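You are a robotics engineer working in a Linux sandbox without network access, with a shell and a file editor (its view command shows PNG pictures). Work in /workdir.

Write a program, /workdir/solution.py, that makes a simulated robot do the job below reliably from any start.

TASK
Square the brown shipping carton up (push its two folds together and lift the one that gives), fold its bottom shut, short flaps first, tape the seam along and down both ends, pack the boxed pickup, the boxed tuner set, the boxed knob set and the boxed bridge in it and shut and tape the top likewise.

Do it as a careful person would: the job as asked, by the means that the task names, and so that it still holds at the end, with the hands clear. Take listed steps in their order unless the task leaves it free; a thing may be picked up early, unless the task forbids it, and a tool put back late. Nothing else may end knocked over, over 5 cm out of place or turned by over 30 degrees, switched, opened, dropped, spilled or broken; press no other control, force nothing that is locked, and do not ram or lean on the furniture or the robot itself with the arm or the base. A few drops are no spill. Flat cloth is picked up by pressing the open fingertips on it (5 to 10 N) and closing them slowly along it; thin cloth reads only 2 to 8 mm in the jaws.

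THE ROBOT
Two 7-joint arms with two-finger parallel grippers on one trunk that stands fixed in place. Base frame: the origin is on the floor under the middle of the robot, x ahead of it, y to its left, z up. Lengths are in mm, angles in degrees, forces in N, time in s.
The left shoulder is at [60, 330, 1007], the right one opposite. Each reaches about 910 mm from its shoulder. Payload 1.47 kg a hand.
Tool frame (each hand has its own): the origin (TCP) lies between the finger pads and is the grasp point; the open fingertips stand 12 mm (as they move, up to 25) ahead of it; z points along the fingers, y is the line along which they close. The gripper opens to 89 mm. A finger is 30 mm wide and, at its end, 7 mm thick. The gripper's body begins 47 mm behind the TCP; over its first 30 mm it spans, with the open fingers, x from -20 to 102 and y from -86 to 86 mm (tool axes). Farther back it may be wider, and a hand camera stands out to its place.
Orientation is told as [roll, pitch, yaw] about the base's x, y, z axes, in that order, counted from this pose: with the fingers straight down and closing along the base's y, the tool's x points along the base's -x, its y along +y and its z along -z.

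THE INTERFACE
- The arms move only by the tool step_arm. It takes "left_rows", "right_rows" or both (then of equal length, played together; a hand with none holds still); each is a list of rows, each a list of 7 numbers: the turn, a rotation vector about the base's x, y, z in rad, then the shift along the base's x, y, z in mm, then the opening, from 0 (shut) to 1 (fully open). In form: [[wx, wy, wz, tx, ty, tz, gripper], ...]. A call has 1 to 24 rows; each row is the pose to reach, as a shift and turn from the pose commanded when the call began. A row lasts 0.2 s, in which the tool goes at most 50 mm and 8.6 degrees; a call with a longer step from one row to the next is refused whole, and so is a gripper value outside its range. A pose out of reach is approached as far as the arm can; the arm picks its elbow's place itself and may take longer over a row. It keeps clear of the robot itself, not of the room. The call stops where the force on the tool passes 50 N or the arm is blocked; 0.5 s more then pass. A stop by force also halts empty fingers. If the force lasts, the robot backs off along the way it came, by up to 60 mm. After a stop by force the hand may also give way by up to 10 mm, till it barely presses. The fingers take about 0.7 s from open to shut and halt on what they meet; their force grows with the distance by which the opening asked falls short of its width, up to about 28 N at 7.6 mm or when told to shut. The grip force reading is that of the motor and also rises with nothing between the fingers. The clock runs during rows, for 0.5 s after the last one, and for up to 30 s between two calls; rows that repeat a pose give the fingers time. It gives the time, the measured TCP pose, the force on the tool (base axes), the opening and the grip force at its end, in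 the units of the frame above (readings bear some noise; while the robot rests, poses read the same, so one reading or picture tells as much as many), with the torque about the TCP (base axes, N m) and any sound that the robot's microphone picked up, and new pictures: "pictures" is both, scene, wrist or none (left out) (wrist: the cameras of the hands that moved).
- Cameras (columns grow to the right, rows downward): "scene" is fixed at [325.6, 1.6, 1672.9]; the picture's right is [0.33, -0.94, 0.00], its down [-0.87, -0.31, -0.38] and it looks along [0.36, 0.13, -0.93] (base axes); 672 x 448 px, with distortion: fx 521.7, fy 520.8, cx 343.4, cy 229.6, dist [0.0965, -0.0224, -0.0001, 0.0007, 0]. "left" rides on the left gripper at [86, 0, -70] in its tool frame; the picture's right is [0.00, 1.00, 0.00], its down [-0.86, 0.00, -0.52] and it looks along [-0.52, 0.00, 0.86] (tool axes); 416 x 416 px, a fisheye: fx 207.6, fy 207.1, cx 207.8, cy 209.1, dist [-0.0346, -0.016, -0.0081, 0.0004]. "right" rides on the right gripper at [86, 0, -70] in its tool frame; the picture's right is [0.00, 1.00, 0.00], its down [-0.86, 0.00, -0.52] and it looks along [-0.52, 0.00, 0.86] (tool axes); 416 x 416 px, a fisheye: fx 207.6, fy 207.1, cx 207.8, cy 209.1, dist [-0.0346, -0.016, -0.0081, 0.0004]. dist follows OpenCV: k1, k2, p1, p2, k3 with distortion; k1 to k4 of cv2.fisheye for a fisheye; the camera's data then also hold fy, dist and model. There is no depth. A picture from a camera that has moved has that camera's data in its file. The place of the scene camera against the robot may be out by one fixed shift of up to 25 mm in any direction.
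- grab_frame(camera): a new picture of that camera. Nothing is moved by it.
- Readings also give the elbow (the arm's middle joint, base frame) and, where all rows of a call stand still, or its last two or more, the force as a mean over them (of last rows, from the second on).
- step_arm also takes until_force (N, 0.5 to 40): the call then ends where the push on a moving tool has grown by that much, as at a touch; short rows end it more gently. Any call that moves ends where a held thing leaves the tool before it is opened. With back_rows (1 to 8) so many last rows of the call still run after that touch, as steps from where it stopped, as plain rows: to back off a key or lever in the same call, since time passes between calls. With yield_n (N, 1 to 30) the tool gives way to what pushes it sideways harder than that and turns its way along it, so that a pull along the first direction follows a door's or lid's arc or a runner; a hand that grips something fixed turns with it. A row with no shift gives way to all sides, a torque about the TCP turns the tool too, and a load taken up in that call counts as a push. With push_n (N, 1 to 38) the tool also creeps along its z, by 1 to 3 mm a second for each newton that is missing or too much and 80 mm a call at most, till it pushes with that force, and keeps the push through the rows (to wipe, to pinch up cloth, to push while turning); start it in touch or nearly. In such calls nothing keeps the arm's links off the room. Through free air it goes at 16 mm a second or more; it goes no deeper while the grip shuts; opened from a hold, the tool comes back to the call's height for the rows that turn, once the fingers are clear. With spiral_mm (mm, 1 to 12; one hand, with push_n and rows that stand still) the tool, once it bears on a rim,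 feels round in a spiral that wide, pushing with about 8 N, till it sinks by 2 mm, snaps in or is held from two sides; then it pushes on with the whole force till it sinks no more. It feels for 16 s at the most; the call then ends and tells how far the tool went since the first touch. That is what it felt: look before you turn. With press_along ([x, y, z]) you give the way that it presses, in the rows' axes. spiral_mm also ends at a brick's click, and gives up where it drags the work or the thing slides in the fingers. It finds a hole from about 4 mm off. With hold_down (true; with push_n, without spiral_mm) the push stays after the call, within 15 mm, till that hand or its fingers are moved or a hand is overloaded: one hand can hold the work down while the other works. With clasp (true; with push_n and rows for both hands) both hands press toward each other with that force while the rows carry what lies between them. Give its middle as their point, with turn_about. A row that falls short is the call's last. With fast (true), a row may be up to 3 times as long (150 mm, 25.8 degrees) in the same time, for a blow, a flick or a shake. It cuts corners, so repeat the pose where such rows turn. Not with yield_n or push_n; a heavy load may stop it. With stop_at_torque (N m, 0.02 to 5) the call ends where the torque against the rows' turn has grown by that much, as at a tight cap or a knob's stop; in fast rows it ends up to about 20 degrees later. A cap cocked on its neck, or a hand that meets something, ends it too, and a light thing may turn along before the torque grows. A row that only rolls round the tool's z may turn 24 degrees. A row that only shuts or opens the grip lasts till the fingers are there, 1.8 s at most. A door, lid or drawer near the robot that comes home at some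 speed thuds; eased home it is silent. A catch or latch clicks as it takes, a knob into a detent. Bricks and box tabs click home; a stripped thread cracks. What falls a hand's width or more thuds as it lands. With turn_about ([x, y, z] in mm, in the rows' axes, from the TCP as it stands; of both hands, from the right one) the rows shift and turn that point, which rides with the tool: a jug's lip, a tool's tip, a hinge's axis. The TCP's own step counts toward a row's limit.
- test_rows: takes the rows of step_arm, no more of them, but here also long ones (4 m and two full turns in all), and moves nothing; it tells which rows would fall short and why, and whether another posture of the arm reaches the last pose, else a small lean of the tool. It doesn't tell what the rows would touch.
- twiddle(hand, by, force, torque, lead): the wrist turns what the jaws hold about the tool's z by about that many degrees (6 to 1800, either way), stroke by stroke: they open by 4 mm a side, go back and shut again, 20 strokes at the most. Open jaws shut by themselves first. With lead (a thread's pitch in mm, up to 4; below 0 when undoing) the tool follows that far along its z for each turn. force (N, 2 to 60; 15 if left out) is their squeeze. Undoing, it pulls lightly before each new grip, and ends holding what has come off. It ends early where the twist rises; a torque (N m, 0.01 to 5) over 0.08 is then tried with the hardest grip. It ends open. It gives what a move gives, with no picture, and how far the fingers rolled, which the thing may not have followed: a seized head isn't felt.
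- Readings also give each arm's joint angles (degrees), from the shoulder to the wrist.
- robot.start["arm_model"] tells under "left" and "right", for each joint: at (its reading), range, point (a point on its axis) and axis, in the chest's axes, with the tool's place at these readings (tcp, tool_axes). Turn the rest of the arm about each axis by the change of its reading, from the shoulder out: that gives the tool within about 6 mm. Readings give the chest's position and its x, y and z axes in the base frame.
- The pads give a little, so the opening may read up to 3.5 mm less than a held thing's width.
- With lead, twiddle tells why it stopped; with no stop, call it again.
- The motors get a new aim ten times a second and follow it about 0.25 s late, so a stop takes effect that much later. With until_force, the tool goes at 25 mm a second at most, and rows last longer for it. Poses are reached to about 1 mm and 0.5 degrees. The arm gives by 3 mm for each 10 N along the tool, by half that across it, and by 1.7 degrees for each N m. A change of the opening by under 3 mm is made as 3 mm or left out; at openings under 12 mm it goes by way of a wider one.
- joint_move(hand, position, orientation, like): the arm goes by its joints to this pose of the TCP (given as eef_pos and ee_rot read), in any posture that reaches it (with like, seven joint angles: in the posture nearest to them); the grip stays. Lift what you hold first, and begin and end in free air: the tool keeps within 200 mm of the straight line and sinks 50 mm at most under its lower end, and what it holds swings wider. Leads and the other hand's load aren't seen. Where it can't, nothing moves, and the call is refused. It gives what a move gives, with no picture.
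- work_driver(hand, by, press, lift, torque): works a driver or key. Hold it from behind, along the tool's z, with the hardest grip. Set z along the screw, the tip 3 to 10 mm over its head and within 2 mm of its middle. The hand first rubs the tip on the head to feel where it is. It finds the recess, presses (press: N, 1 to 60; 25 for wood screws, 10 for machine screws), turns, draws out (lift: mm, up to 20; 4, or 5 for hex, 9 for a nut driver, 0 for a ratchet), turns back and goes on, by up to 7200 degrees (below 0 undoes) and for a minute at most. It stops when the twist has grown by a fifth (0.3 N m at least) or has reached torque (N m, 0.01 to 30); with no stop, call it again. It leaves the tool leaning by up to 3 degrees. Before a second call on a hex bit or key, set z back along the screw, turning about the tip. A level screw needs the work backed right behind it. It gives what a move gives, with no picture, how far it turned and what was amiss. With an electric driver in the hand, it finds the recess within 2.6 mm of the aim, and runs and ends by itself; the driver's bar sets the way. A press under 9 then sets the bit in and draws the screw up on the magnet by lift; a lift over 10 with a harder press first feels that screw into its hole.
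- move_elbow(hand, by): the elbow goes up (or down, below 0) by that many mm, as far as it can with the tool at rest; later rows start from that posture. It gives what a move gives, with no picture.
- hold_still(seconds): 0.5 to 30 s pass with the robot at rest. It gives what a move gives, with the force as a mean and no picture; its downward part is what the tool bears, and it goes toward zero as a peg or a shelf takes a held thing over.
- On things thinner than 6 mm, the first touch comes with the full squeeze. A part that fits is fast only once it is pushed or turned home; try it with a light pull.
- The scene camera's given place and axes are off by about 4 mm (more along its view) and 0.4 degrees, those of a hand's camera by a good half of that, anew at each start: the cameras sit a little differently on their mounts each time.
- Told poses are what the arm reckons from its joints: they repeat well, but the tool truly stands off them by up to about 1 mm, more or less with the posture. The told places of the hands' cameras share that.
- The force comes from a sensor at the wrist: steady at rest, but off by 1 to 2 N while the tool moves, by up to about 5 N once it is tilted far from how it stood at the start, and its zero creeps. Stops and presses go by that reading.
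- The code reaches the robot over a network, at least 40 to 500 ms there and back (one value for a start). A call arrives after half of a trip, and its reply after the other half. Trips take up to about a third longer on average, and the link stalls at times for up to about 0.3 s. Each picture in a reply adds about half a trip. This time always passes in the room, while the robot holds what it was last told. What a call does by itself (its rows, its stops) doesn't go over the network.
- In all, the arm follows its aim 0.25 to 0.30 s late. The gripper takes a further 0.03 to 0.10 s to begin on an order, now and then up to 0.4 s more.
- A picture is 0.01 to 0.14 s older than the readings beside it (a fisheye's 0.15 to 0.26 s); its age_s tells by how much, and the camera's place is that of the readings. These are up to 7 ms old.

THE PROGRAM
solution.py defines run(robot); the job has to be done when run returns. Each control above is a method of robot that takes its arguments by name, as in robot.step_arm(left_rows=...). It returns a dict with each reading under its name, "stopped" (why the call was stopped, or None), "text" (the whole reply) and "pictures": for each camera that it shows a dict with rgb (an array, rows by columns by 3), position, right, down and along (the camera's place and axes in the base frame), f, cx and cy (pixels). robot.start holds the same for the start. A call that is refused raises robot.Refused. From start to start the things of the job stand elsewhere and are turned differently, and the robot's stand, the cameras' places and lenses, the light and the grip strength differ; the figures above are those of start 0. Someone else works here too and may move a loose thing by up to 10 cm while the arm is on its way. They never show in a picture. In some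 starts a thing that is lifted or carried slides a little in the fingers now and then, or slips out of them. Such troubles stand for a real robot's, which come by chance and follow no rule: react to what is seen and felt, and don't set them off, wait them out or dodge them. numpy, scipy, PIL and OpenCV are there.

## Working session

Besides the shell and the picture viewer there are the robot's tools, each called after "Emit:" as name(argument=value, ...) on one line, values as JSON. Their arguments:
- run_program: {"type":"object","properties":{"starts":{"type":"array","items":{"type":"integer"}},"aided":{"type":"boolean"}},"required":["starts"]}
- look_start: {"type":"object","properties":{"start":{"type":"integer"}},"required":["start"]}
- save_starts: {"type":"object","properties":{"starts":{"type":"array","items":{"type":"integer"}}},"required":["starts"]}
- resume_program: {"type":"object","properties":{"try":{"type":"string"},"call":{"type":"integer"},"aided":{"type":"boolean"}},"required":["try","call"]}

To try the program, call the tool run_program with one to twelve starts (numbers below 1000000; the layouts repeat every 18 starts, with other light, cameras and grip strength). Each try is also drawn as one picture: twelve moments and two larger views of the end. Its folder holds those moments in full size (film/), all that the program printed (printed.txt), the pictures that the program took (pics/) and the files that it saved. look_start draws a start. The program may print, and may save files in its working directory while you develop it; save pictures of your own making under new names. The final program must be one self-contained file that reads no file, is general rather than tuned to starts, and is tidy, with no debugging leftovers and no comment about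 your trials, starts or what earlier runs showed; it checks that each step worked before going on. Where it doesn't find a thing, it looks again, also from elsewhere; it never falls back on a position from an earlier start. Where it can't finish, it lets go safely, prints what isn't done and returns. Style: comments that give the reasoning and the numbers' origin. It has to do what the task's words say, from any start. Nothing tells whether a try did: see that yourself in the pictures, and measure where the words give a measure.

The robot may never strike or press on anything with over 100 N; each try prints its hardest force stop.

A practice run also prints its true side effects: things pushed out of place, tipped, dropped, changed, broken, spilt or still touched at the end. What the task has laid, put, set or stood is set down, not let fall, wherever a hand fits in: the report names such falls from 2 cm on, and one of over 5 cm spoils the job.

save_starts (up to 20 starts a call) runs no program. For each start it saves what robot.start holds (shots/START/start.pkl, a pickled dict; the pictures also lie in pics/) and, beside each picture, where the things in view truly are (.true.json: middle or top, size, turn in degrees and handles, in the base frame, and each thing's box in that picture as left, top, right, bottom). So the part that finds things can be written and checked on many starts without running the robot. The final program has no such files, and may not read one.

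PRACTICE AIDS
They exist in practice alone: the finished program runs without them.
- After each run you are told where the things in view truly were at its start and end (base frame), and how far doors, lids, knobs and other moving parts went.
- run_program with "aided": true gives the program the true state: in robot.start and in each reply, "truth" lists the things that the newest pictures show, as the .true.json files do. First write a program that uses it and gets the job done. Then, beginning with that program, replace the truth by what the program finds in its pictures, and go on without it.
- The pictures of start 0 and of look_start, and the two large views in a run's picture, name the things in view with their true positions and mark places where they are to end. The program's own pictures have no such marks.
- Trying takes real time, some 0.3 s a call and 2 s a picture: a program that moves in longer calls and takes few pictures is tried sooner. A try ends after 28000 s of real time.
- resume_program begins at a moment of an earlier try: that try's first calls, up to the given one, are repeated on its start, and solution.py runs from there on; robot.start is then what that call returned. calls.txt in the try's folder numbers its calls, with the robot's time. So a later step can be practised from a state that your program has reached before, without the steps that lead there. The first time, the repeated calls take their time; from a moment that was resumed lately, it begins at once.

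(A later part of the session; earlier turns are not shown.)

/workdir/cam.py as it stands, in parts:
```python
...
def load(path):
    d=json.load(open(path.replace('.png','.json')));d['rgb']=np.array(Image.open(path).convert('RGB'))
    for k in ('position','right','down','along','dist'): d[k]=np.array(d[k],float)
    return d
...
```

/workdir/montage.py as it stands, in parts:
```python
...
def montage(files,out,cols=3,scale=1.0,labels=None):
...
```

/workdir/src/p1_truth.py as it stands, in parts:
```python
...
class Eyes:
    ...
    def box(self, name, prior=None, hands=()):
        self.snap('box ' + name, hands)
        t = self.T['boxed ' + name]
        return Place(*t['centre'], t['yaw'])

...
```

Emit:
run_program(starts=[4,16,0,6], aided=true)

```text
start 4: the program ran to its end; ended at 30 s after 19 calls; force stops 0; side effects: none; picture: runs/039_start4/film.png
truly, at the start (base frame, mm): brown shipping carton middle [569.0, 23.0, 742.0], turned 98.0 degrees; boxed pickup middle [758.0, 165.0, 758.0], turned -164.0 degrees; brown shipping carton inside top [613.0, 30.0, 818.0], turned 98.0 degrees; boxed tuner set middle [781.0, -78.0, 757.0], turned -122.0 degrees; boxed knob set middle [564.0, -168.0, 755.0], turned 90.0 degrees; boxed bridge middle [670.0, -233.0, 754.0], turned -12.0 degrees; brown shipping carton back top flap middle [460.0, 159.0, 751.0], turned to 0.0 degrees (shut 90.0, open 0.0); red tape gun middle [585.0, -388.0, 769.0], turned -4.0 degrees; brown shipping carton back wall middle [548.0, 172.0, 751.0], turned to 178.0 degrees (shut 90.0, open 0.0); brown shipping carton left top flap middle [489.0, -19.0, 748.0], turned to 0.0 degrees (shut 90.0, open 0.0); brown shipping carton front top flap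 middle [481.0, 11.0, 742.0], turned to 0.0 degrees (shut 90.0, open 0.0); brown shipping carton back bottom flap middle [636.0, 184.0, 751.0], turned to 0.0 degrees (shut 90.0, open 0.0); brown shipping carton left wall middle [573.0, -6.0, 748.0], turned to 2.0 degrees (shut 90.0, open 0.0); brown shipping carton left bottom flap middle [657.0, 6.0, 748.0], turned to 0.0 degrees (shut 90.0, open 0.0); wound copper coil middle [655.0, 350.0, 746.0], turned -90.0 degrees; brown shipping carton front bottom flap middle [657.0, 36.0, 742.0], turned to 0.0 degrees (shut 90.0, open 0.0)
truly, at the end (base frame, mm): brown shipping carton middle [492.0, -16.0, 742.0], turned 94.0 degrees; boxed pickup middle [758.0, 165.0, 758.0], turned -164.0 degrees; brown shipping carton inside top [537.0, -13.0, 818.0], turned 94.0 degrees; boxed tuner set middle [781.0, -78.0, 757.0], turned -122.0 degrees; boxed knob set middle [564.0, -168.0, 755.0], turned 90.0 degrees; boxed bridge middle [670.0, -233.0, 754.0], turned -12.0 degrees; brown shipping carton left wall middle [494.0, -46.0, 748.0], turned to 2.0 degrees (shut 90.0, open 0.0); brown shipping carton right wall middle [481.0, 164.0, 744.0], turned to 2.0 degrees (shut 90.0, open 0.0); brown shipping carton back wall middle [483.0, 134.0, 751.0], turned to 178.0 degrees (shut 90.0, open 0.0); brown shipping carton left top flap middle [409.0, -51.0, 748.0], turned to 0.0 degrees (shut 90.0, open 0.0); brown shipping carton left bottom flap middle [579.0, -40.0, 748.0], turned to 0.0 degrees (shut 90.0, open 0.0); brown shipping carton right bottom flap middle [566.0, 169.0, 744.0], turned to -0.0 degrees (shut 90.0, open 0.0); brown shipping carton right top flap middle [396.0, 159.0, 744.0], turned to -0.0 degrees (shut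 90.0, open 0.0); brown shipping carton back bottom flap middle [571.0, 140.0, 751.0], turned to 0.0 degrees (shut 90.0, open 0.0); brown shipping carton back top flap middle [394.0, 128.0, 751.0], turned to 0.0 degrees (shut 90.0, open 0.0); brown shipping carton front top flap middle [403.0, -21.0, 742.0], turned to 0.0 degrees (shut 90.0, open 0.0)
truly, parts that move: brown shipping carton back top flap turns from 90 (shut) to 0 (open) degrees: 0 at the start, 0 to 0 on the way, 0 at the end; brown shipping carton back wall turns from 90 (shut) to 0 (open) degrees: 178 at the start, 178 to 178 on the way, 178 at the end; brown shipping carton left top flap turns from 90 (shut) to 0 (open) degrees: 0 at the start, 0 to 0 on the way, 0 at the end; brown shipping carton front top flap turns from 90 (shut) to 0 (open) degrees: 0 at the start, 0 to 0 on the way, 0 at the end; brown shipping carton back bottom flap turns from 90 (shut) to 0 (open) degrees: 0 at the start, 0 to 0 on the way, 0 at the end; brown shipping carton left wall turns from 90 (shut) to 0 (open) degrees: 2 at the start, 2 to 2 on the way, 2 at the end; brown shipping carton left bottom flap turns from 90 (shut) to 0 (open) degrees: 0 at the start, 0 to 0 on the way, 0 at the end; brown shipping carton front bottom flap turns from 90 (shut) to 0 (open) degrees: 0 at the start, 0 to 0 on the way, 0 at the end
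== survey 0.0
390.0 175.0 843.6971656155708 (542, -402) turned -4 {'pickup': (758, 165) turned -164, 'tuner set': (781, -78) turned -122, 'knob set': (564, -168) turned 90, 'bridge': (670, -233) turned -12}
== set_up 12.0
flat (558, 98) turned 8 -> (478, 58) turned 3
flat (487, 59) turned 3 site (500, 40) turned -6
TROUBLE a finger came down on something beside the folds 29.5
leftW=2

start 16: the program ran to its end; ended at 532 s after 284 calls; force stops 0; side effects: none; picture: runs/039_start16/film.png
truly, at the start (base frame, mm): brown shipping carton middle [634.0, -102.0, 742.0], turned -94.0 degrees; boxed pickup middle [678.0, 92.0, 758.0], turned -100.0 degrees; brown shipping carton inside top [590.0, -99.0, 818.0], turned -94.0 degrees; boxed tuner set middle [801.0, -31.0, 757.0], turned -91.0 degrees; boxed knob set middle [812.0, -165.0, 755.0], turned -103.0 degrees; boxed bridge middle [777.0, -304.0, 754.0], turned -92.0 degrees; brown shipping carton back bottom flap middle [535.0, -246.0, 751.0], turned to 0.0 degrees (shut 90.0, open 0.0); brown shipping carton back wall middle [624.0, -252.0, 751.0], turned to 178.0 degrees (shut 90.0, open 0.0); red tape gun middle [662.0, -428.0, 769.0], turned -1.0 degrees; brown shipping carton back top flap middle [713.0, -258.0, 751.0], turned to 0.0 degrees (shut 90.0, open 0.0); brown shipping carton front bottom flap middle [546.0, -96.0, 742.0], turned to 0.0 degrees (shut 90.0, open 0.0); brown shipping carton left bottom flap middle [552.0, -67.0, 748.0], turned to 0.0 degrees (shut 90.0, open 0.0); brown shipping carton left wall middle [636.0, -72.0, 748.0], turned to 2.0 degrees (shut 90.0, open 0.0); brown shipping carton front top flap middle [723.0, -108.0, 742.0], turned to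 0.0 degrees (shut 90.0, open 0.0); brown shipping carton left top flap middle [721.0, -78.0, 748.0], turned to 0.0 degrees (shut 90.0, open 0.0); wound copper coil middle [705.0, 300.0, 746.0], turned -90.0 degrees
truly, at the end (base frame, mm): brown shipping carton middle [565.0, 6.0, 792.0], turned -8.0 degrees; brown shipping carton back top flap middle [554.0, -109.0, 843.0], turned to 90.0 degrees (shut 90.0, open 0.0); brown shipping carton front top flap middle [560.0, -32.0, 843.0], turned to 90.1 degrees (shut 90.0, open 0.0); brown shipping carton left top flap middle [489.0, -60.0, 839.0], turned to 89.7 degrees (shut 90.0, open 0.0); brown shipping carton right top flap middle [625.0, -81.0, 839.0], turned to 89.7 degrees (shut 90.0, open 0.0); brown shipping carton back wall middle [549.0, -147.0, 792.0], turned to 92.1 degrees (shut 90.0, open 0.0); brown shipping carton left wall middle [451.0, -56.0, 792.0], turned to 87.9 degrees (shut 90.0, open 0.0); brown shipping carton right wall middle [663.0, -85.0, 792.0], turned to 87.9 degrees (shut 90.0, open 0.0); red tape gun middle [663.0, -427.0, 769.0], turned -1.0 degrees; wound copper coil middle [705.0, 300.0, 746.0], turned -90.0 degrees; flat ceramic magnet middle [755.0, 300.0, 743.0], turned -90.0 degrees; carton leaflet middle [957.0, -85.0, 873.0], turned -89.0 degrees
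truly, parts that move: brown shipping carton back bottom flap turns from 90 (shut) to 0 (open) degrees: 0 at the start, 0 to 90.3 on the way, 90 at the end; brown shipping carton back wall turns from 90 (shut) to 0 (open) degrees: 178 at the start, 45 to 178 on the way, 92.1 at the end; brown shipping carton back top flap turns from 90 (shut) to 0 (open) degrees: 0 at the start, -0.5 to 90 on the way, 90 at the end; brown shipping carton front bottom flap turns from 90 (shut) to 0 (open) degrees: 0 at the start, 0 to 90.3 on the way, 90 at the end; brown shipping carton left bottom flap turns from 90 (shut) to 0 (open) degrees: 0 at the start, 0 to 122.1 on the way, 89.7 at the end; brown shipping carton left wall turns from 90 (shut) to 0 (open) degrees: 2 at the start, 2 to 135 on the way, 87.9 at the end; brown shipping carton front top flap turns from 90 (shut) to 0 (open) degrees: 0 at the start, -0.4 to 90.1 on the way, 90.1 at the end; brown shipping carton left top flap turns from 90 (shut) to 0 (open) degrees: 0 at the start, 0 to 109.3 on the way, 89.7 at the end
kB=51 frontB=43 frontT=2 leftB=88 leftW=88 rightB=89
  CARTON held (548, -67) turned -5 z 866.0 tilt 90 backB=87 frontB=88 frontT=2 leftB=90 leftW=88 rightB=90
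  SEAT [0.4 0.  3.4] -0.7
  SEAT [-0.2  0.   3.1] -2.7
  CARTON taped (550, -63) turned -3 z 866.0 tilt 90 backB=90 frontB=90 leftB=90 leftW=88 rightB=90
== flip 195.8
== pack 224.2
  CARTON pack (551, -70) turned -8 z 792.0 tilt 90 backB=90 frontB=90 leftB=90 leftW=88 rightB=90
pickup (678, 92) turned -100 left
  CARTON carry (551, -70) turned -8 z 792.0 tilt 90 backB=90 frontB=90 leftB=90 leftW=88 rightB=90
  HELD pickup [-14.2  -0.6  24.6] 0
  CARTON packed pickup (549, -70) turned -8 z 792.0 tilt 90 backB=90 frontB=90 leftB=90 leftW=88 rightB=90
   pickup [-55.  -4. -28.] -174.0 0
tuner set (801, -31) turned -91 left
  pull left [788. -25. 803.] [743.  53. 803.]
tuner set (758, 45) turned -92 left
  CARTON carry (549, -70) turned -8 z 792.0 tilt 90 backB=90 frontB=90 leftB=90 leftW=88 rightB=90
  HELD tuner set [-10.4  -1.5  26. ] 12
  CARTON packed tuner set (554, -70) turned -8 z 792.0 tilt 90 backB=90 frontB=90 leftB=90 leftW=88 rightB=90
   tuner set [ 53.   1. -29.] -8.0 0
knob set (812, -165) turned -103 right
  CARTON carry (554, -70) turned -8 z 792.0 tilt 90 backB=90 frontB=90 leftB=90 leftW=88 rightB=90
  HELD knob set [-22.7   1.2  25.9] 12
  CARTON packed knob set (554, -70) turned -8 z 792.0 tilt 90 backB=90 frontB=90 leftB=90 leftW=88 rightB=90
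   knob set [63. -1.  3.] 172.0 0
bridge (777, -304) turned -92 right
  CARTON carry (554, -70) turned -8 z 792.0 tilt 90 backB=90 frontB=90 leftB=90 leftW=88 rightB=90
  HELD bridge [-15.9   0.6  22.3] 6
  CARTON packed bridge (554, -70) turned -8 z 792.0 tilt 90 backB=90 frontB=90 leftB=90 leftW=88 rightB=90
   bridge [-57.  -0.   4.] -8.0 0
== shut 390.6
  CARTON open (554, -70) turned -8 z 792.0 tilt 90 backB=90 frontB=90 leftB=90 leftW=88 rightB=90
  CARTON short (554, -71) turned -8 z 792.0 tilt 90 backB=90 frontB=90 leftB=90 leftT=57 leftW=88 rightB=90 rightT=58
== tape 447.5
  CARTON long (555, -70) turned -8 z 792.0 tilt 90 backB=90 backT=51 frontB=90 frontT=42 leftB=90 leftT=88 leftW=88 rightB=90 rightT=89
  CARTON held (555, -70) turned -8 z 792.0 tilt 90 backB=90 backT=85 frontB=90 frontT=86 leftB=90 leftT=90 leftW=88 rightB=90 rightT=90
  SEAT [-0.8  0.   3.3] -0.3
  SEAT [-0.4  0.   3.1] -2.0
  CARTON taped (557, -70) turned -8 z 792.0 tilt 90 backB=90 backT=90 frontB=90 frontT=90 leftB=90 leftT=90 leftW=88 rightB=90 rightT=90

start 0: the program ran to its end; ended at 38 s after 20 calls; force stops 0; side effects: order knobs is still touched; picture: runs/039_start0/film.png
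truly, at the start (base frame, mm): boxed pickup middle [758.0, 323.0, 758.0], turned 79.0 degrees; brown shipping carton inside top [570.0, 120.0, 818.0], turned -90.0 degrees; boxed tuner set middle [822.0, 186.0, 757.0], turned -99.0 degrees; boxed knob set middle [638.0, 279.0, 755.0], turned 81.0 degrees; boxed bridge middle [824.0, -74.0, 754.0], turned 12.0 degrees; brown shipping carton left bottom flap middle [530.0, 150.0, 748.0], turned to 0.0 degrees (shut 90.0, open 0.0); brown shipping carton left wall middle [615.0, 150.0, 748.0], turned to 2.0 degrees (shut 90.0, open 0.0); brown shipping carton front bottom flap middle [526.0, 120.0, 742.0], turned to 0.0 degrees (shut 90.0, open 0.0); brown shipping carton back bottom flap middle [526.0, -30.0, 751.0], turned to 0.0 degrees (shut 90.0, open 0.0); brown shipping carton left top flap middle [700.0, 150.0, 748.0], turned to 0.0 degrees (shut 90.0, open 0.0); brown shipping carton back wall middle [615.0, -30.0, 751.0], turned to 178.0 degrees (shut 90.0, open 0.0); wound copper coil middle [705.0, 500.0, 746.0], turned -90.0 degrees; brown shipping carton front top flap middle [704.0, 120.0, 742.0], turned to 0.0 degrees (shut 90.0, open 0.0); red tape gun middle [614.0, -232.0, 769.0], turned 0.0 degrees; flat ceramic magnet middle [755.0, 500.0, 743.0], turned -90.0 degrees
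truly, at the end (base frame, mm): brown shipping carton middle [570.0, 119.0, 742.0], turned -90.0 degrees; boxed pickup middle [758.0, 323.0, 758.0], turned 79.0 degrees; brown shipping carton inside top [526.0, 119.0, 818.0], turned -90.0 degrees; boxed tuner set middle [822.0, 186.0, 757.0], turned -99.0 degrees; boxed knob set middle [639.0, 279.0, 755.0], turned 81.0 degrees; boxed bridge middle [824.0, -74.0, 754.0], turned 12.0 degrees; red tape gun middle [614.0, -232.0, 769.0], turned 0.0 degrees; brown shipping carton right wall middle [570.0, -61.0, 744.0], turned to 2.0 degrees (shut 90.0, open 0.0); brown shipping carton left wall middle [570.0, 150.0, 748.0], turned to 2.0 degrees (shut 90.0, open 0.0); brown shipping carton back wall middle [570.0, -30.0, 751.0], turned to 178.0 degrees (shut 90.0, open 0.0); brown shipping carton right bottom flap middle [485.0, -61.0, 744.0], turned to -0.0 degrees (shut 90.0, open 0.0); brown shipping carton right top flap middle [655.0, -61.0, 744.0], turned to -0.0 degrees (shut 90.0, open 0.0); brown shipping carton left top flap middle [655.0, 150.0, 748.0], turned to 0.0 degrees (shut 90.0, open 0.0); brown shipping carton left bottom flap middle [485.0, 150.0, 748.0], turned to 0.0 degrees (shut 90.0, open 0.0); brown shipping carton back bottom flap middle [482.0, -30.0, 751.0], turned to 0.0 degrees (shut 90.0, open 0.0); brown shipping carton back top flap middle [659.0, -30.0, 751.0], turned to 0.0 degrees (shut 90.0, open 0.0)
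truly, parts that move: brown shipping carton left bottom flap turns from 90 (shut) to 0 (open) degrees: 0 at the start, 0 to 0 on the way, 0 at the end; brown shipping carton left wall turns from 90 (shut) to 0 (open) degrees: 2 at the start, 2 to 2 on the way, 2 at the end; brown shipping carton front bottom flap turns from 90 (shut) to 0 (open) degrees: 0 at the start, 0 to 0 on the way, 0 at the end; brown shipping carton back bottom flap turns from 90 (shut) to 0 (open) degrees: 0 at the start, 0 to 0 on the way, 0 at the end; brown shipping carton left top flap turns from 90 (shut) to 0 (open) degrees: 0 at the start, 0 to 0 on the way, 0 at the end; brown shipping carton back wall turns from 90 (shut) to 0 (open) degrees: 178 at the start, 178 to 178 on the way, 178 at the end; brown shipping carton front top flap turns from 90 (shut) to 0 (open) degrees: 0 at the start, 0 to 0 on the way, 0 at the end; brown shipping carton back top flap turns from 90 (shut) to 0 (open) degrees: 0 at the start, 0 to 0 on the way, 0 at the end
== survey 0.0
440.0 325.0 887.0283750119137 (572, -249) turned 0 {'pickup': (758, 323) turned 79, 'tuner set': (822, 186) turned -99, 'knob set': (638, 279) turned 81, 'bridge': (824, -74) turned 12}
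== set_up 12.3
flat (615, 45) turned -0 -> (555, 45) turned 0
flat (570, 45) turned -0 site (550, 30) turned -6
TROUBLE a finger came down on something beside the folds 35.7
leftW=2

start 6: the program ran to its end; ended at 635 s after 310 calls; force stops 0; side effects: none; picture: runs/039_start6/film.png
truly, at the start (base frame, mm): boxed pickup middle [739.0, 90.0, 758.0], turned -115.0 degrees; brown shipping carton inside top [494.0, -46.0, 818.0], turned -94.0 degrees; boxed tuner set middle [725.0, -37.0, 757.0], turned 146.0 degrees; boxed knob set middle [533.0, 135.0, 755.0], turned 20.0 degrees; boxed bridge middle [752.0, -172.0, 754.0], turned 93.0 degrees; red tape gun middle [518.0, -377.0, 769.0], turned 5.0 degrees; brown shipping carton back wall middle [527.0, -199.0, 751.0], turned to 178.0 degrees (shut 90.0, open 0.0); brown shipping carton back top flap middle [616.0, -206.0, 751.0], turned to 0.0 degrees (shut 90.0, open 0.0); brown shipping carton back bottom flap middle [439.0, -192.0, 751.0], turned to 0.0 degrees (shut 90.0, open 0.0); brown shipping carton front top flap middle [627.0, -56.0, 742.0], turned to 0.0 degrees (shut 90.0, open 0.0); brown shipping carton left wall middle [541.0, -19.0, 748.0], turned to 2.0 degrees (shut 90.0, open 0.0); brown shipping carton left top flap middle [626.0, -26.0, 748.0], turned to 0.0 degrees (shut 90.0, open 0.0); brown shipping carton front bottom flap middle [450.0, -43.0, 742.0], turned to 0.0 degrees (shut 90.0, open 0.0); brown shipping carton left bottom flap middle [456.0, -13.0, 748.0], turned to 0.0 degrees (shut 90.0, open 0.0); wound copper coil middle [605.0, 350.0, 746.0], turned -90.0 degrees; carton leaflet middle [935.0, -130.0, 873.0], turned -85.0 degrees
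truly, at the end (base frame, mm): brown shipping carton middle [509.0, 107.0, 792.0], turned -7.0 degrees; brown shipping carton front top flap middle [504.0, 69.0, 843.0], turned to 90.3 degrees (shut 90.0, open 0.0); brown shipping carton back top flap middle [502.0, -8.0, 843.0], turned to 90.1 degrees (shut 90.0, open 0.0); brown shipping carton left top flap middle [435.0, 40.0, 839.0], turned to 89.9 degrees (shut 90.0, open 0.0); brown shipping carton right top flap middle [571.0, 21.0, 839.0], turned to 89.9 degrees (shut 90.0, open 0.0); brown shipping carton back wall middle [498.0, -46.0, 792.0], turned to 92.6 degrees (shut 90.0, open 0.0); brown shipping carton left wall middle [397.0, 42.0, 792.0], turned to 87.4 degrees (shut 90.0, open 0.0); brown shipping carton right wall middle [609.0, 18.0, 792.0], turned to 87.4 degrees (shut 90.0, open 0.0); wound copper coil middle [605.0, 350.0, 746.0], turned -90.0 degrees; flat ceramic magnet middle [655.0, 350.0, 743.0], turned -90.0 degrees; red tape gun middle [518.0, -375.0, 769.0], turned 5.0 degrees; steel pole piece middle [811.0, 302.0, 756.0], turned -90.0 degrees; steel pole piece middle [811.0, 334.0, 756.0], turned -90.0 degrees; steel pole piece middle [843.0, 302.0, 756.0], turned -90.0 degrees
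truly, parts that move: brown shipping carton back wall turns from 90 (shut) to 0 (open) degrees: 178 at the start, 45 to 178 on the way, 92.6 at the end; brown shipping carton back top flap turns from 90 (shut) to 0 (open) degrees: 0 at the start, -1.1 to 90.1 on the way, 90.1 at the end; brown shipping carton back bottom flap turns from 90 (shut) to 0 (open) degrees: 0 at the start, 0 to 90.1 on the way, 90 at the end; brown shipping carton front top flap turns from 90 (shut) to 0 (open) degrees: 0 at the start, -1.2 to 90.3 on the way, 90.3 at the end; brown shipping carton left wall turns from 90 (shut) to 0 (open) degrees: 2 at the start, 2 to 135 on the way, 87.4 at the end; brown shipping carton left top flap turns from 90 (shut) to 0 (open) degrees: 0 at the start, 0 to 110.4 on the way, 89.9 at the end; brown shipping carton front bottom flap turns from 90 (shut) to 0 (open) degrees: 0 at the start, -1.1 to 90.2 on the way, 90 at the end; brown shipping carton left bottom flap turns from 90 (shut) to 0 (open) degrees: 0 at the start, 0 to 122.1 on the way, 89.7 at the end

== flip 216.0
== pack 246.3
  CARTON pack (522, -50) turned -7 z 792.0 tilt 90 backB=90 frontB=90 leftB=90 leftW=87 rightB=90
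pickup (739, 90) turned -115 left
  retry the pickup left the left hand
pickup (729, 94) turned -115 left
  CARTON carry (522, -50) turned -7 z 792.0 tilt 90 backB=90 frontB=90 leftB=90 leftW=87 rightB=90
  HELD pickup [-14.9  -0.8  25.2] 12
  CARTON packed pickup (519, -50) turned -7 z 792.0 tilt 90 backB=90 frontB=90 leftB=90 leftW=87 rightB=90
   pickup [-54.  -2. -28.] -173.0 0
tuner set (725, -37) turned 146 right
  CARTON carry (519, -50) turned -7 z 792.0 tilt 90 backB=90 frontB=90 leftB=90 leftW=87 rightB=90
  HELD tuner set [-9.7  1.7 24.4] 12
  CARTON packed tuner set (524, -50) turned -7 z 792.0 tilt 90 backB=90 frontB=90 leftB=90 leftW=87 rightB=90
   tuner set [ 51.   1. -29.] -7.0 0
knob set (533, 135) turned 20 left
  CARTON carry (524, -50) turned -7 z 792.0 tilt 90 backB=90 frontB=90 leftB=90 leftW=87 rightB=90
  HELD knob set [-22.8   0.5  23.2] 0
  CARTON packed knob set (524, -50) turned -7 z 792.0 tilt 90 backB=90 frontB=90 leftB=90 leftW=87 rightB=90
   knob set [63. -1.  3.] 173.0 0
bridge (752, -172) turned 93 right
  pull right [ 746. -173.  796.] [ 723. -193.  796.]
bridge (730, -192) turned 93 right
  CARTON carry (524, -50) turned -7 z 792.0 tilt 90 backB=90 frontB=90 leftB=90 leftW=87 rightB=90
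  HELD bridge [-14.5   0.4  23. ] 12
  CARTON packed bridge (524, -50) turned -7 z 792.0 tilt 90 backB=90 frontB=90 leftB=90 leftW=87 rightB=90
   bridge [-56.   1.   4.] 173.0 0
shift (524, -50) turned -7 -> (500, 30) turned -6
  CARTON shift (524, -50) turned -7 z 792.0 tilt 90 backB=90 frontB=90 leftB=90 leftW=87 rightB=90
  CARTON shifted (502, 30) turned -6 z 792.0 tilt 90 backB=90 frontB=90 leftB=90 leftW=87 rightB=90
== shut 481.6
  CARTON open (502, 30) turned -6 z 792.0 tilt 90 backB=90 frontB=90 leftB=90 leftW=87 rightB=90
  CARTON short (502, 30) turned -6 z 792.0 tilt 90 backB=90 frontB=90 leftB=90 leftT=58 leftW=87 rightB=90 rightT=59
== tape 542.0
  CARTON long (502, 30) turned -6 z 792.0 tilt 90 backB=90 backT=51 frontB=90 frontT=44 leftB=90 leftT=89 leftW=87 rightB=90 rightT=89
  CARTON held (502, 30) turned -6 z 792.0 tilt 90 backB=90 backT=88 frontB=90 frontT=88 leftB=90 leftT=90 leftW=87 rightB=90 rightT=90
  SEAT [0.2 0.  2.9] 1.5
  SEAT [-0.4  0.   2.8] -0.0
  CARTON taped (503, 30) turned -7 z 792.0 tilt 90 backB=90 backT=90 frontB=90 frontT=90 leftB=90 leftT=90 leftW=87 rightB=90 rightT=90
```

```bash
cd /workdir && for n in 0 4; do cut -c1-210 runs/039_start$n/moves.txt; done; grep -n "left the" -B3 -A3 runs/039_start6/moves.txt runs/039_start16/moves.txt | cut -c1-230 | cut -d/ -f2-; head -20 runs/039_start6/printed.txt; head -12 runs/039_start16/printed.txt
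```

```text
18.1 slide_flat:626 |l 615 156 786 F 0.1 -0.2 0.1 w62/0 q 29 35 -14 101 11 46 100 |r 615 -65 786 F 0.2 0.3 -0.1 w62/0 q 25 40 0 90 -0 49 116  
19.7 slide_flat:628 |l 615 156 771 F -1.4 0.6 3.8 w62/1 q 29 37 -13 101 12 44 100 |r 616 -65 773 F -2.3 -1.4 6.6 w63/2 q 25 42 0 90 -0 48 116  
21.0 press:617 |l 616 156 770 F -1.6 0.7 4.4 w62/1 q 29 37 -13 101 12 44 100  
22.2 press:617 |l 616 156 770 F -0.5 1.1 4.6 w62/1 q 29 37 -13 101 12 44 100  
23.5 press:617 |l 616 156 770 F -1.3 1.3 6.3 w62/2 q 29 37 -13 101 12 44 100  
26.1 slide_flat:632 |l 558 155 770 F 2.3 0.7 4.2 w62/2 q 33 28 -14 116 11 37 102 |r 558 -65 773 F 2.1 -0.3 5.3 w62/1 q 26 33 2 106 -2 41 119  
27.9 slide_flat:633 |l 555 156 821 F 0.0 0.0 -0.3 w62/0 q 34 22 -16 115 8 44 104 |r 555 -65 821 F 0.5 0.6 -0.2 w62/0 q 26 27 2 105 -1 47 119  
29.5 set_up:1092 |l 555 155 939 F 0.2 -0.1 -0.3 w89/0 q 35 12 -17 107 4 61 107 |r 555 -65 940 F 0.4 0.4 -0.6 w89/0 q 26 19 2 97 -1 64 119  
33.9 square_up:697 |l 570 249 790 F 0.1 -0.3 0.6 w62/0 q 26 24 -17 118 11 39 91 |r 570 -158 790 F 0.7 0.3 0.4 w62/0 q 20 27 -1 112 1 41 108  
35.7 square_up:698 |l 571 248 782 F 0.2 -0.2 0.4 w62/0 q 26 26 -17 118 12 38 91 |r 570 -158 778 F 0.2 0.5 0.1 w62/0 q 20 28 -1 112 1 40 108  stopped in row 4 (left hand): the force on the tool changed by as muc
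15.6 slide_flat:626 |l 543 206 787 F -0.3 0.0 0.2 w62/0 q 16 21 -2 122 2 37 112 |r 574 -11 788 F -0.1 -0.4 -0.4 w62/0 q 44 39 -15 94 13 49 106  
16.9 slide_flat:628 |l 543 206 772 F -2.9 0.9 7.7 w63/2 q 16 23 -2 122 2 35 111 |r 574 -10 771 F -1.2 -1.3 4.3 w62/1 q 44 41 -15 94 13 47 106  
17.8 press:617 |r 574 -10 771 F -1.7 -0.9 4.7 w62/1 q 44 41 -15 94 13 47 105  
18.7 press:617 |r 574 -10 771 F -1.5 -1.8 5.0 w62/1 q 44 41 -15 94 13 47 105  
21.9 slide_flat:632 |l 475 168 772 F 2.3 2.2 5.9 w63/2 q 21 15 0 135 0 30 115 |r 487 -51 770 F 2.2 0.0 4.1 w62/1 q 50 26 -17 119 13 36 112  
23.4 slide_flat:633 |l 472 167 822 F -0.2 0.1 0.2 w62/0 q 21 8 0 134 1 38 114 |r 484 -52 822 F 0.2 0.1 0.3 w62/0 q 52 20 -19 119 9 43 114  
24.6 set_up:1092 |l 472 167 940 F -0.4 -0.1 0.1 w89/0 q 21 -4 1 126 0 58 114 |r 484 -52 941 F 0.3 0.4 0.4 w89/0 q 52 9 -20 111 4 61 118  
28.1 square_up:697 |l 474 261 789 F 0.1 0.0 0.2 w62/0 q 15 9 -5 139 2 31 101 |r 500 -144 789 F 0.6 -0.3 0.6 w62/0 q 46 19 -23 126 13 36 101  
29.5 square_up:698 |l 474 262 779 F -0.4 0.1 0.1 w62/0 q 15 11 -5 140 2 30 101 |r 500 -143 782 F 0.6 -0.1 0.3 w62/0 q 46 20 -23 127 14 35 100  stopped in row 4 (right hand): the force on the tool changed by as 
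039_start6/moves.txt-10-34.2 square_up:702 |l 457 99 764 F -5.5 32.0 10.4 w64/3 q 30 20 0 129 -2 33 127 |r 489 -289 764 F 1.6 -33.0 2.2 w62/0 q 25 16 -18 137 8 29 86  
039_start6/moves.txt-11-37.6 square_up:704 |l 456 99 786 F -3.2 31.4 1.5 w62/0 q 30 16 0 129 -2 36 128 |r 489 -285 793 F 1.1 -30.5 4.1 w62/0 q 26 11 -19 136 5 33 88  
039_start6/moves.txt-12-39.2 square_up:706 |l 457 97 797 F -2.8 25.7 2.5 w62/0 q 30 15 1 129 -1 38 127 |r 489 -283 802 F 1.3 -24.0 4.3 w62/1 q 26 10 -19 136 4 35 89  
039_start6/moves.txt:13:42.1 square_up:712 |l 455 100 919 F 0.3 1.6 0.1 w62/0 q 25 -3 1 131 14 47 112 |r 479 -162 873 F -0.2 -1.9 -0.4 w62/0 q 30 3 -12 131 18 45 90  stopped in row 12 (left hand): the held thing left the tool
039_start6/moves.txt-14-43.9 square_up:712 |l 458 83 955 F -0.3 6.4 2.2 w62/0 q 26 -4 2 125 13 53 116 |r 473 -94 888 F 0.9 -6.6 -3.1 w62/0 q 34 4 -8 127 16 46 100  
039_start6/moves.txt-15-46.2 square_up:716 |l 461 36 969 F 0.9 0.6 1.7 w62/0 q 28 0 5 119 12 54 121 |r 478 -151 816 F 0.3 -1.7 -0.1 w62/0 q 22 12 -10 133 53 44 55  
039_start6/moves.txt-16-48.0 square_up:718 |l 462 25 970 F 0.1 0.2 3.6 w62/1 q 28 1 6 118 12 54 122 |r 480 -169 768 F -0.2 -0.1 -0.4 w62/0 q 19 19 -9 132 59 42 46  
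--
039_start6/moves.txt-71-189.8 tape:968 |r 306 -27 1032 F -4.1 0.8 -3.5 w22/24 q 9 -34 11 169 111 76 3 snap 
039_start6/moves.txt-72-191.0 tape:973 |r 303 -27 1042 F 0.3 0.3 -3.6 w22/24 q 10 -37 10 169 111 75 11  
039_start6/moves.txt-73-194.3 tape:974 |r 411 -229 1143 F 0.5 0.2 -3.5 w22/24 q -1 -20 -24 140 74 100 13  
039_start6/moves.txt:74:195.6 tape:975 |l 573 12 1010 F 0.7 -0.5 -0.2 w52/0 q 24 18 -2 93 33 64 93  stopped in row 3 (left hand): the held thing left the tool; the commanded p
039_start6/moves.txt-75-196.8 tape:975 |l 574 20 1025 F 1.0 -0.8 -0.4 w52/0 q 23 17 -2 92 33 67 93  
039_start6/moves.txt-76-199.6 put_back:908 |r 486 -409 981 F 0.2 0.7 -3.0 w22/23 q -17 40 -29 95 66 133 -28  
039_start6/moves.txt-77-205.2 put_back:909 |r 477 -398 775 F -0.1 0.3 -1.9 w22/24 q 42 20 -50 137 32 35 -39  
--
039_start6/moves.txt-98-263.2 fetch:1150 |l 730 78 814 F 0.4 -0.4 0.1 w72/0 q 12 57 16 59 -16 60 -87  
039_start6/moves.txt-99-265.6 grasp_box:1001 |l 730 78 783 F 0.3 -0.5 0.0 w72/0 q 12 60 16 60 -16 57 -87  
039_start6/moves.txt-100-267.3 grasp_box:1003 |l 730 77 784 F 0.4 -0.6 -0.2 w52/14 q 12 60 16 60 -16 57 -87  
039_start6/moves.txt:101:270.0 grasp_box:1009 |l 711 84 951 F 0.3 -0.6 0.0 w48/0 q 11 46 18 55 -14 74 -88 thud stopped in row 8 (left hand): the held thing left the tool; the commanded p
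039_start6/moves.txt-102-271.2 fetch:1164 |l 702 88 1000 F 0.6 -0.2 -0.5 w71/0 q 12 44 18 51 -13 81 -89  
039_start6/moves.txt-103-277.2 fetch:1146 |l 731 108 1000 F 0.4 -0.8 0.2 w71/0 q 24 41 -10 57 8 70 80  
039_start6/moves.txt-104-278.7 fetch:1146 |l 731 109 890 F 0.9 -0.3 0.1 w71/0 q 24 43 -10 72 8 54 79  
--
039_start6/moves.txt-232-609.2 tape:968 |r 290 49 958 F -5.1 -0.2 -2.5 w22/24 q 4 -13 35 164 133 75 -17 rip, snap 
039_start6/moves.txt-233-610.4 tape:973 |r 286 49 967 F 0.4 0.1 -3.5 w22/24 q 6 -16 34 165 134 74 -8  
039_start6/moves.txt-234-613.6 tape:974 |r 397 -154 1070 F 0.3 0.1 -3.3 w22/24 q -13 -19 -0 152 85 94 2  
039_start6/moves.txt:235:614.8 tape:975 |l 558 83 931 F 0.4 -0.4 -0.2 w53/0 q 6 15 11 109 33 55 82  stopped in row 3 (left hand): the held thing left the tool; the commanded p
039_start6/moves.txt-236-616.0 tape:975 |l 559 96 952 F 0.7 -0.5 -0.2 w53/0 q 5 13 10 108 33 58 82  
039_start6/moves.txt-237-619.0 put_back:908 |r 487 -408 980 F 0.3 -0.1 -2.9 w22/24 q -30 36 -12 96 60 125 -25  
039_start6/moves.txt-238-624.6 put_back:909 |r 479 -399 776 F 0.5 0.0 -2.6 w22/24 q 9 13 -19 137 17 32 -30  
--
039_start16/moves.txt-211-507.6 tape:968 |r 344 -44 957 F -6.0 -0.3 -2.4 w22/28 q -25 -10 37 163 110 87 -15 snap 
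039_start16/moves.txt-212-508.6 tape:973 |r 340 -43 966 F 0.4 0.0 -4.5 w22/28 q -24 -14 36 165 111 88 -8  
039_start16/moves.txt-213-511.6 tape:974 |r 443 -250 1069 F 0.1 0.0 -3.9 w22/28 q -40 -4 11 137 76 105 -1  
039_start16/moves.txt:214:512.8 tape:975 |l 613 -19 931 F 0.0 0.1 0.0 w53/0 q -1 35 33 86 12 54 101  stopped in row 3 (left hand): the held thing left the tool; the commanded p
039_start16/moves.txt-215-513.6 tape:975 |l 614 -7 952 F -0.2 -0.1 -0.4 w53/0 q -2 34 33 86 13 57 101  
039_start16/moves.txt-216-516.2 put_back:908 |r 629 -456 980 F -0.1 -0.1 -3.8 w22/28 q -41 64 10 52 66 120 1  
039_start16/moves.txt-217-521.6 put_back:909 |r 621 -447 776 F 0.4 -0.3 -2.8 w22/28 q 3 37 -19 99 21 50 -26  
== survey 0.0
340.0 175.0 796.5818242412844 (478, -398) turned 5 {'pickup': (739, 90) turned -115, 'tuner set': (725, -37) turned 146, 'knob set': (533, 135) turned 20, 'bridge': (752, -172) turned 93}
== set_up 11.8
flat (533, -124) turned -4 -> (463, -94) turned 6
flat (473, -95) turned 5 site (520, -50) turned -6
== shut 65.0
  CARTON open (520, -50) turned -6 z 866.0 tilt 90 leftW=89
  CARTON short (516, -48) turned -6 z 866.0 tilt 90 leftB=65 leftW=87 rightB=65
== tape 124.0
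  CARTON long (516, -46) turned -6 z 866.0 tilt 90 backB=52 frontB=44 frontT=2 leftB=89 leftW=87 rightB=89
  CARTON held (517, -46) turned -6 z 866.0 tilt 90 backB=87 frontB=87 frontT=2 leftB=90 leftW=87 rightB=90
  SEAT [0.8 0.  2.8] 1.1
  SEAT [ 0.4 -0.   2.9] -0.3
  CARTON taped (516, -41) turned -5 z 866.0 tilt 90 backB=90 frontB=90 frontT=2 leftB=90 leftW=87 rightB=90
== flip 216.0
== pack 246.3
  CARTON pack (522, -50) turned -7 z 792.0 tilt 90 backB=90 frontB=90 leftB=90 leftW=87 rightB=90
pickup (739, 90) turned -115 left
  retry the pickup left the left hand
pickup (729, 94) turned -115 left
== survey 0.0
440.0 125.0 875.0 (620, -444) turned -1 {'pickup': (678, 92) turned -100, 'tuner set': (801, -31) turned -91, 'knob set': (812, -165) turned -103, 'bridge': (777, -304) turned -92}
== set_up 11.6
flat (630, -177) turned -4 -> (580, -177) turned 1
flat (593, -177) turned -0 site (550, -70) turned -6
== shut 59.2
  CARTON open (550, -70) turned -5 z 866.0 tilt 90 leftW=90
  CARTON short (548, -69) turned -5 z 866.0 tilt 90 leftB=66 leftW=87 rightB=64
== tape 116.1
  CARTON long (548, -68) turned -5 z 866.0 tilt 90 backB=51 frontB=43 frontT=2 leftB=88 leftW=88 rightB=89
  CARTON held (548, -67) turned -5 z 866.0 tilt 90 backB=87 frontB=88 frontT=2 leftB=90 leftW=88 rightB=90
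  SEAT [0.4 0.  3.4] -0.7
```

View /workdir/runs/039_start16/film.png

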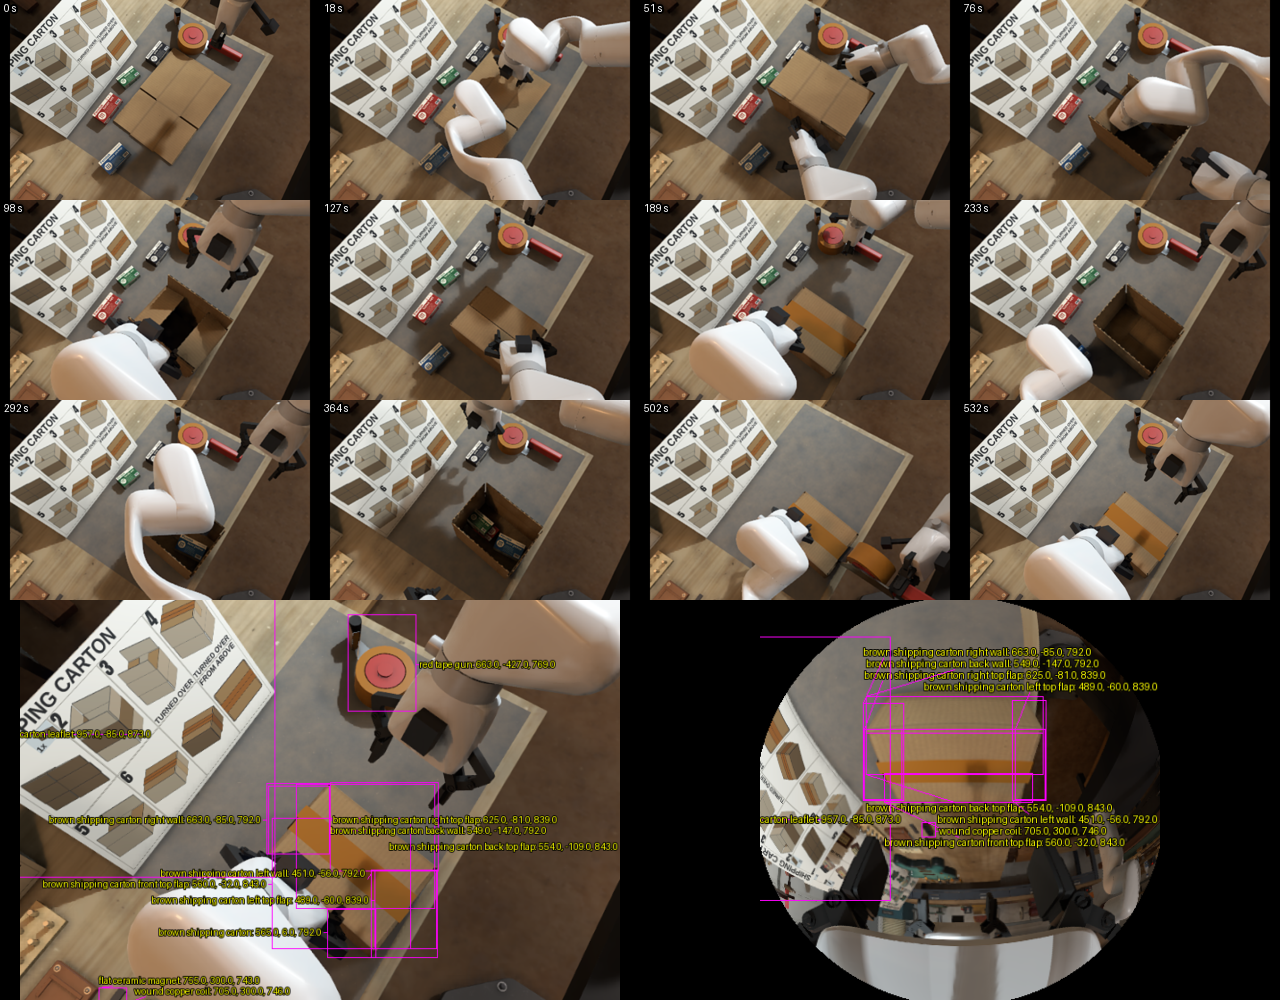

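```bash
cd /workdir
cat > views.py <<'E'
"""views(run) -> list of dicts: tag, cam, pic (camera dict), truth (by name), now"""
import json, glob, os, numpy as np, cam
def views(run):
    if not os.path.isdir(run): run=glob.glob(f'/workdir/runs/{run}*')[0]
    V=[json.loads(l) for l in open(run+'/views.jsonl')]
    P=sorted(glob.glob(run+'/pics/*.png')); P=P[len(P)-len(V):]
    for v,p in zip(V,P):
        assert v['cam'] in p,(v['cam'],p)
        v['path']=p; v['T']={t['name']:t for t in v['truth']}; v['run']=os.path.basename(run)
    return V
def pic(v): return cam.load(v['path'])
E
python3 - <<'E'
from views import *; from montage import montage
F=[];L=[]
for r in ('039_start0','039_start4','039_start6','039_start16'):
    V=views(r)
    for v in V[1:3]: F.append(v['path']); L.append(r+' '+v['tag']+' '+v['cam'])
montage(F,'tmp/m.png',4,1.15,L)
print(json.load(open(F[0].replace('.png','.json'))))
print([(v['tag'],v['cam'][0]) for v in V])
E
```

```text
{'position': [520.0, 284.8, 1130.3], 'right': [1.0, -0.0003, -0.0023], 'down': [0.0009, -0.8568, 0.5157], 'along': [-0.0022, -0.5157, -0.8568], 'f': 207.6, 'cx': 207.8, 'cy': 209.1, 'fy': 207.1, 'dist': [-0.0346, -0.016, -0.0081, 0.0004], 'model': 'fisheye', 'age_s': 0.247}
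[('survey', 's'), ('flat', 'l'), ('flat', 'r'), ('flat', 'l'), ('flat', 'r'), ('carton open', 'l'), ('carton open', 'r'), ('carton short', 'l'), ('carton short', 'r'), ('carton long', 'l'), ('carton long', 'r'), ('carton held', 'l'), ('carton held', 'r'), ('gun', 'r'), ('gun held 0', 'r'), ('gun held', 'r'), ('gun held', 'r'), ('carton taped', 'l'), ('carton taped', 'r'), ('end', 's'), ('carton pack', 'l'), ('carton pack', 'r'), ('box pickup', 'l'), ('box pickup', 'l'), ('carton carry', 'l'), ('carton packed pickup', 'l'), ('box tuner set', 'l'), ('box tuner set', 'l'), ('box tuner set', 'l'), ('box tuner set', 'l'), ('box tuner set', 'l'), ('carton carry', 'l'), ('carton packed tuner set', 'l'), ('box knob set', 'r'), ('box knob set', 'r'), ('carton carry', 'r'), ('carton packed knob set', 'r'), ('box bridge', 'r'), ('box bridge', 'r'), ('carton carry', 'r'), ('carton packed bridge', 'r'), ('carton open', 'l'), ('carton open', 'r'), ('carton short', 'l'), ('carton short', 'r'), ('carton long', 'l'), ('carton long', 'r'), ('carton held', 'l'), ('carton held', 'r'), ('gun', 'r'), ('gun held 0', 'r'), ('gun held', 'r'), ('gun held', 'r'), ('carton taped', 'l'), ('carton taped', 'r'), ('end', 's')]
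```

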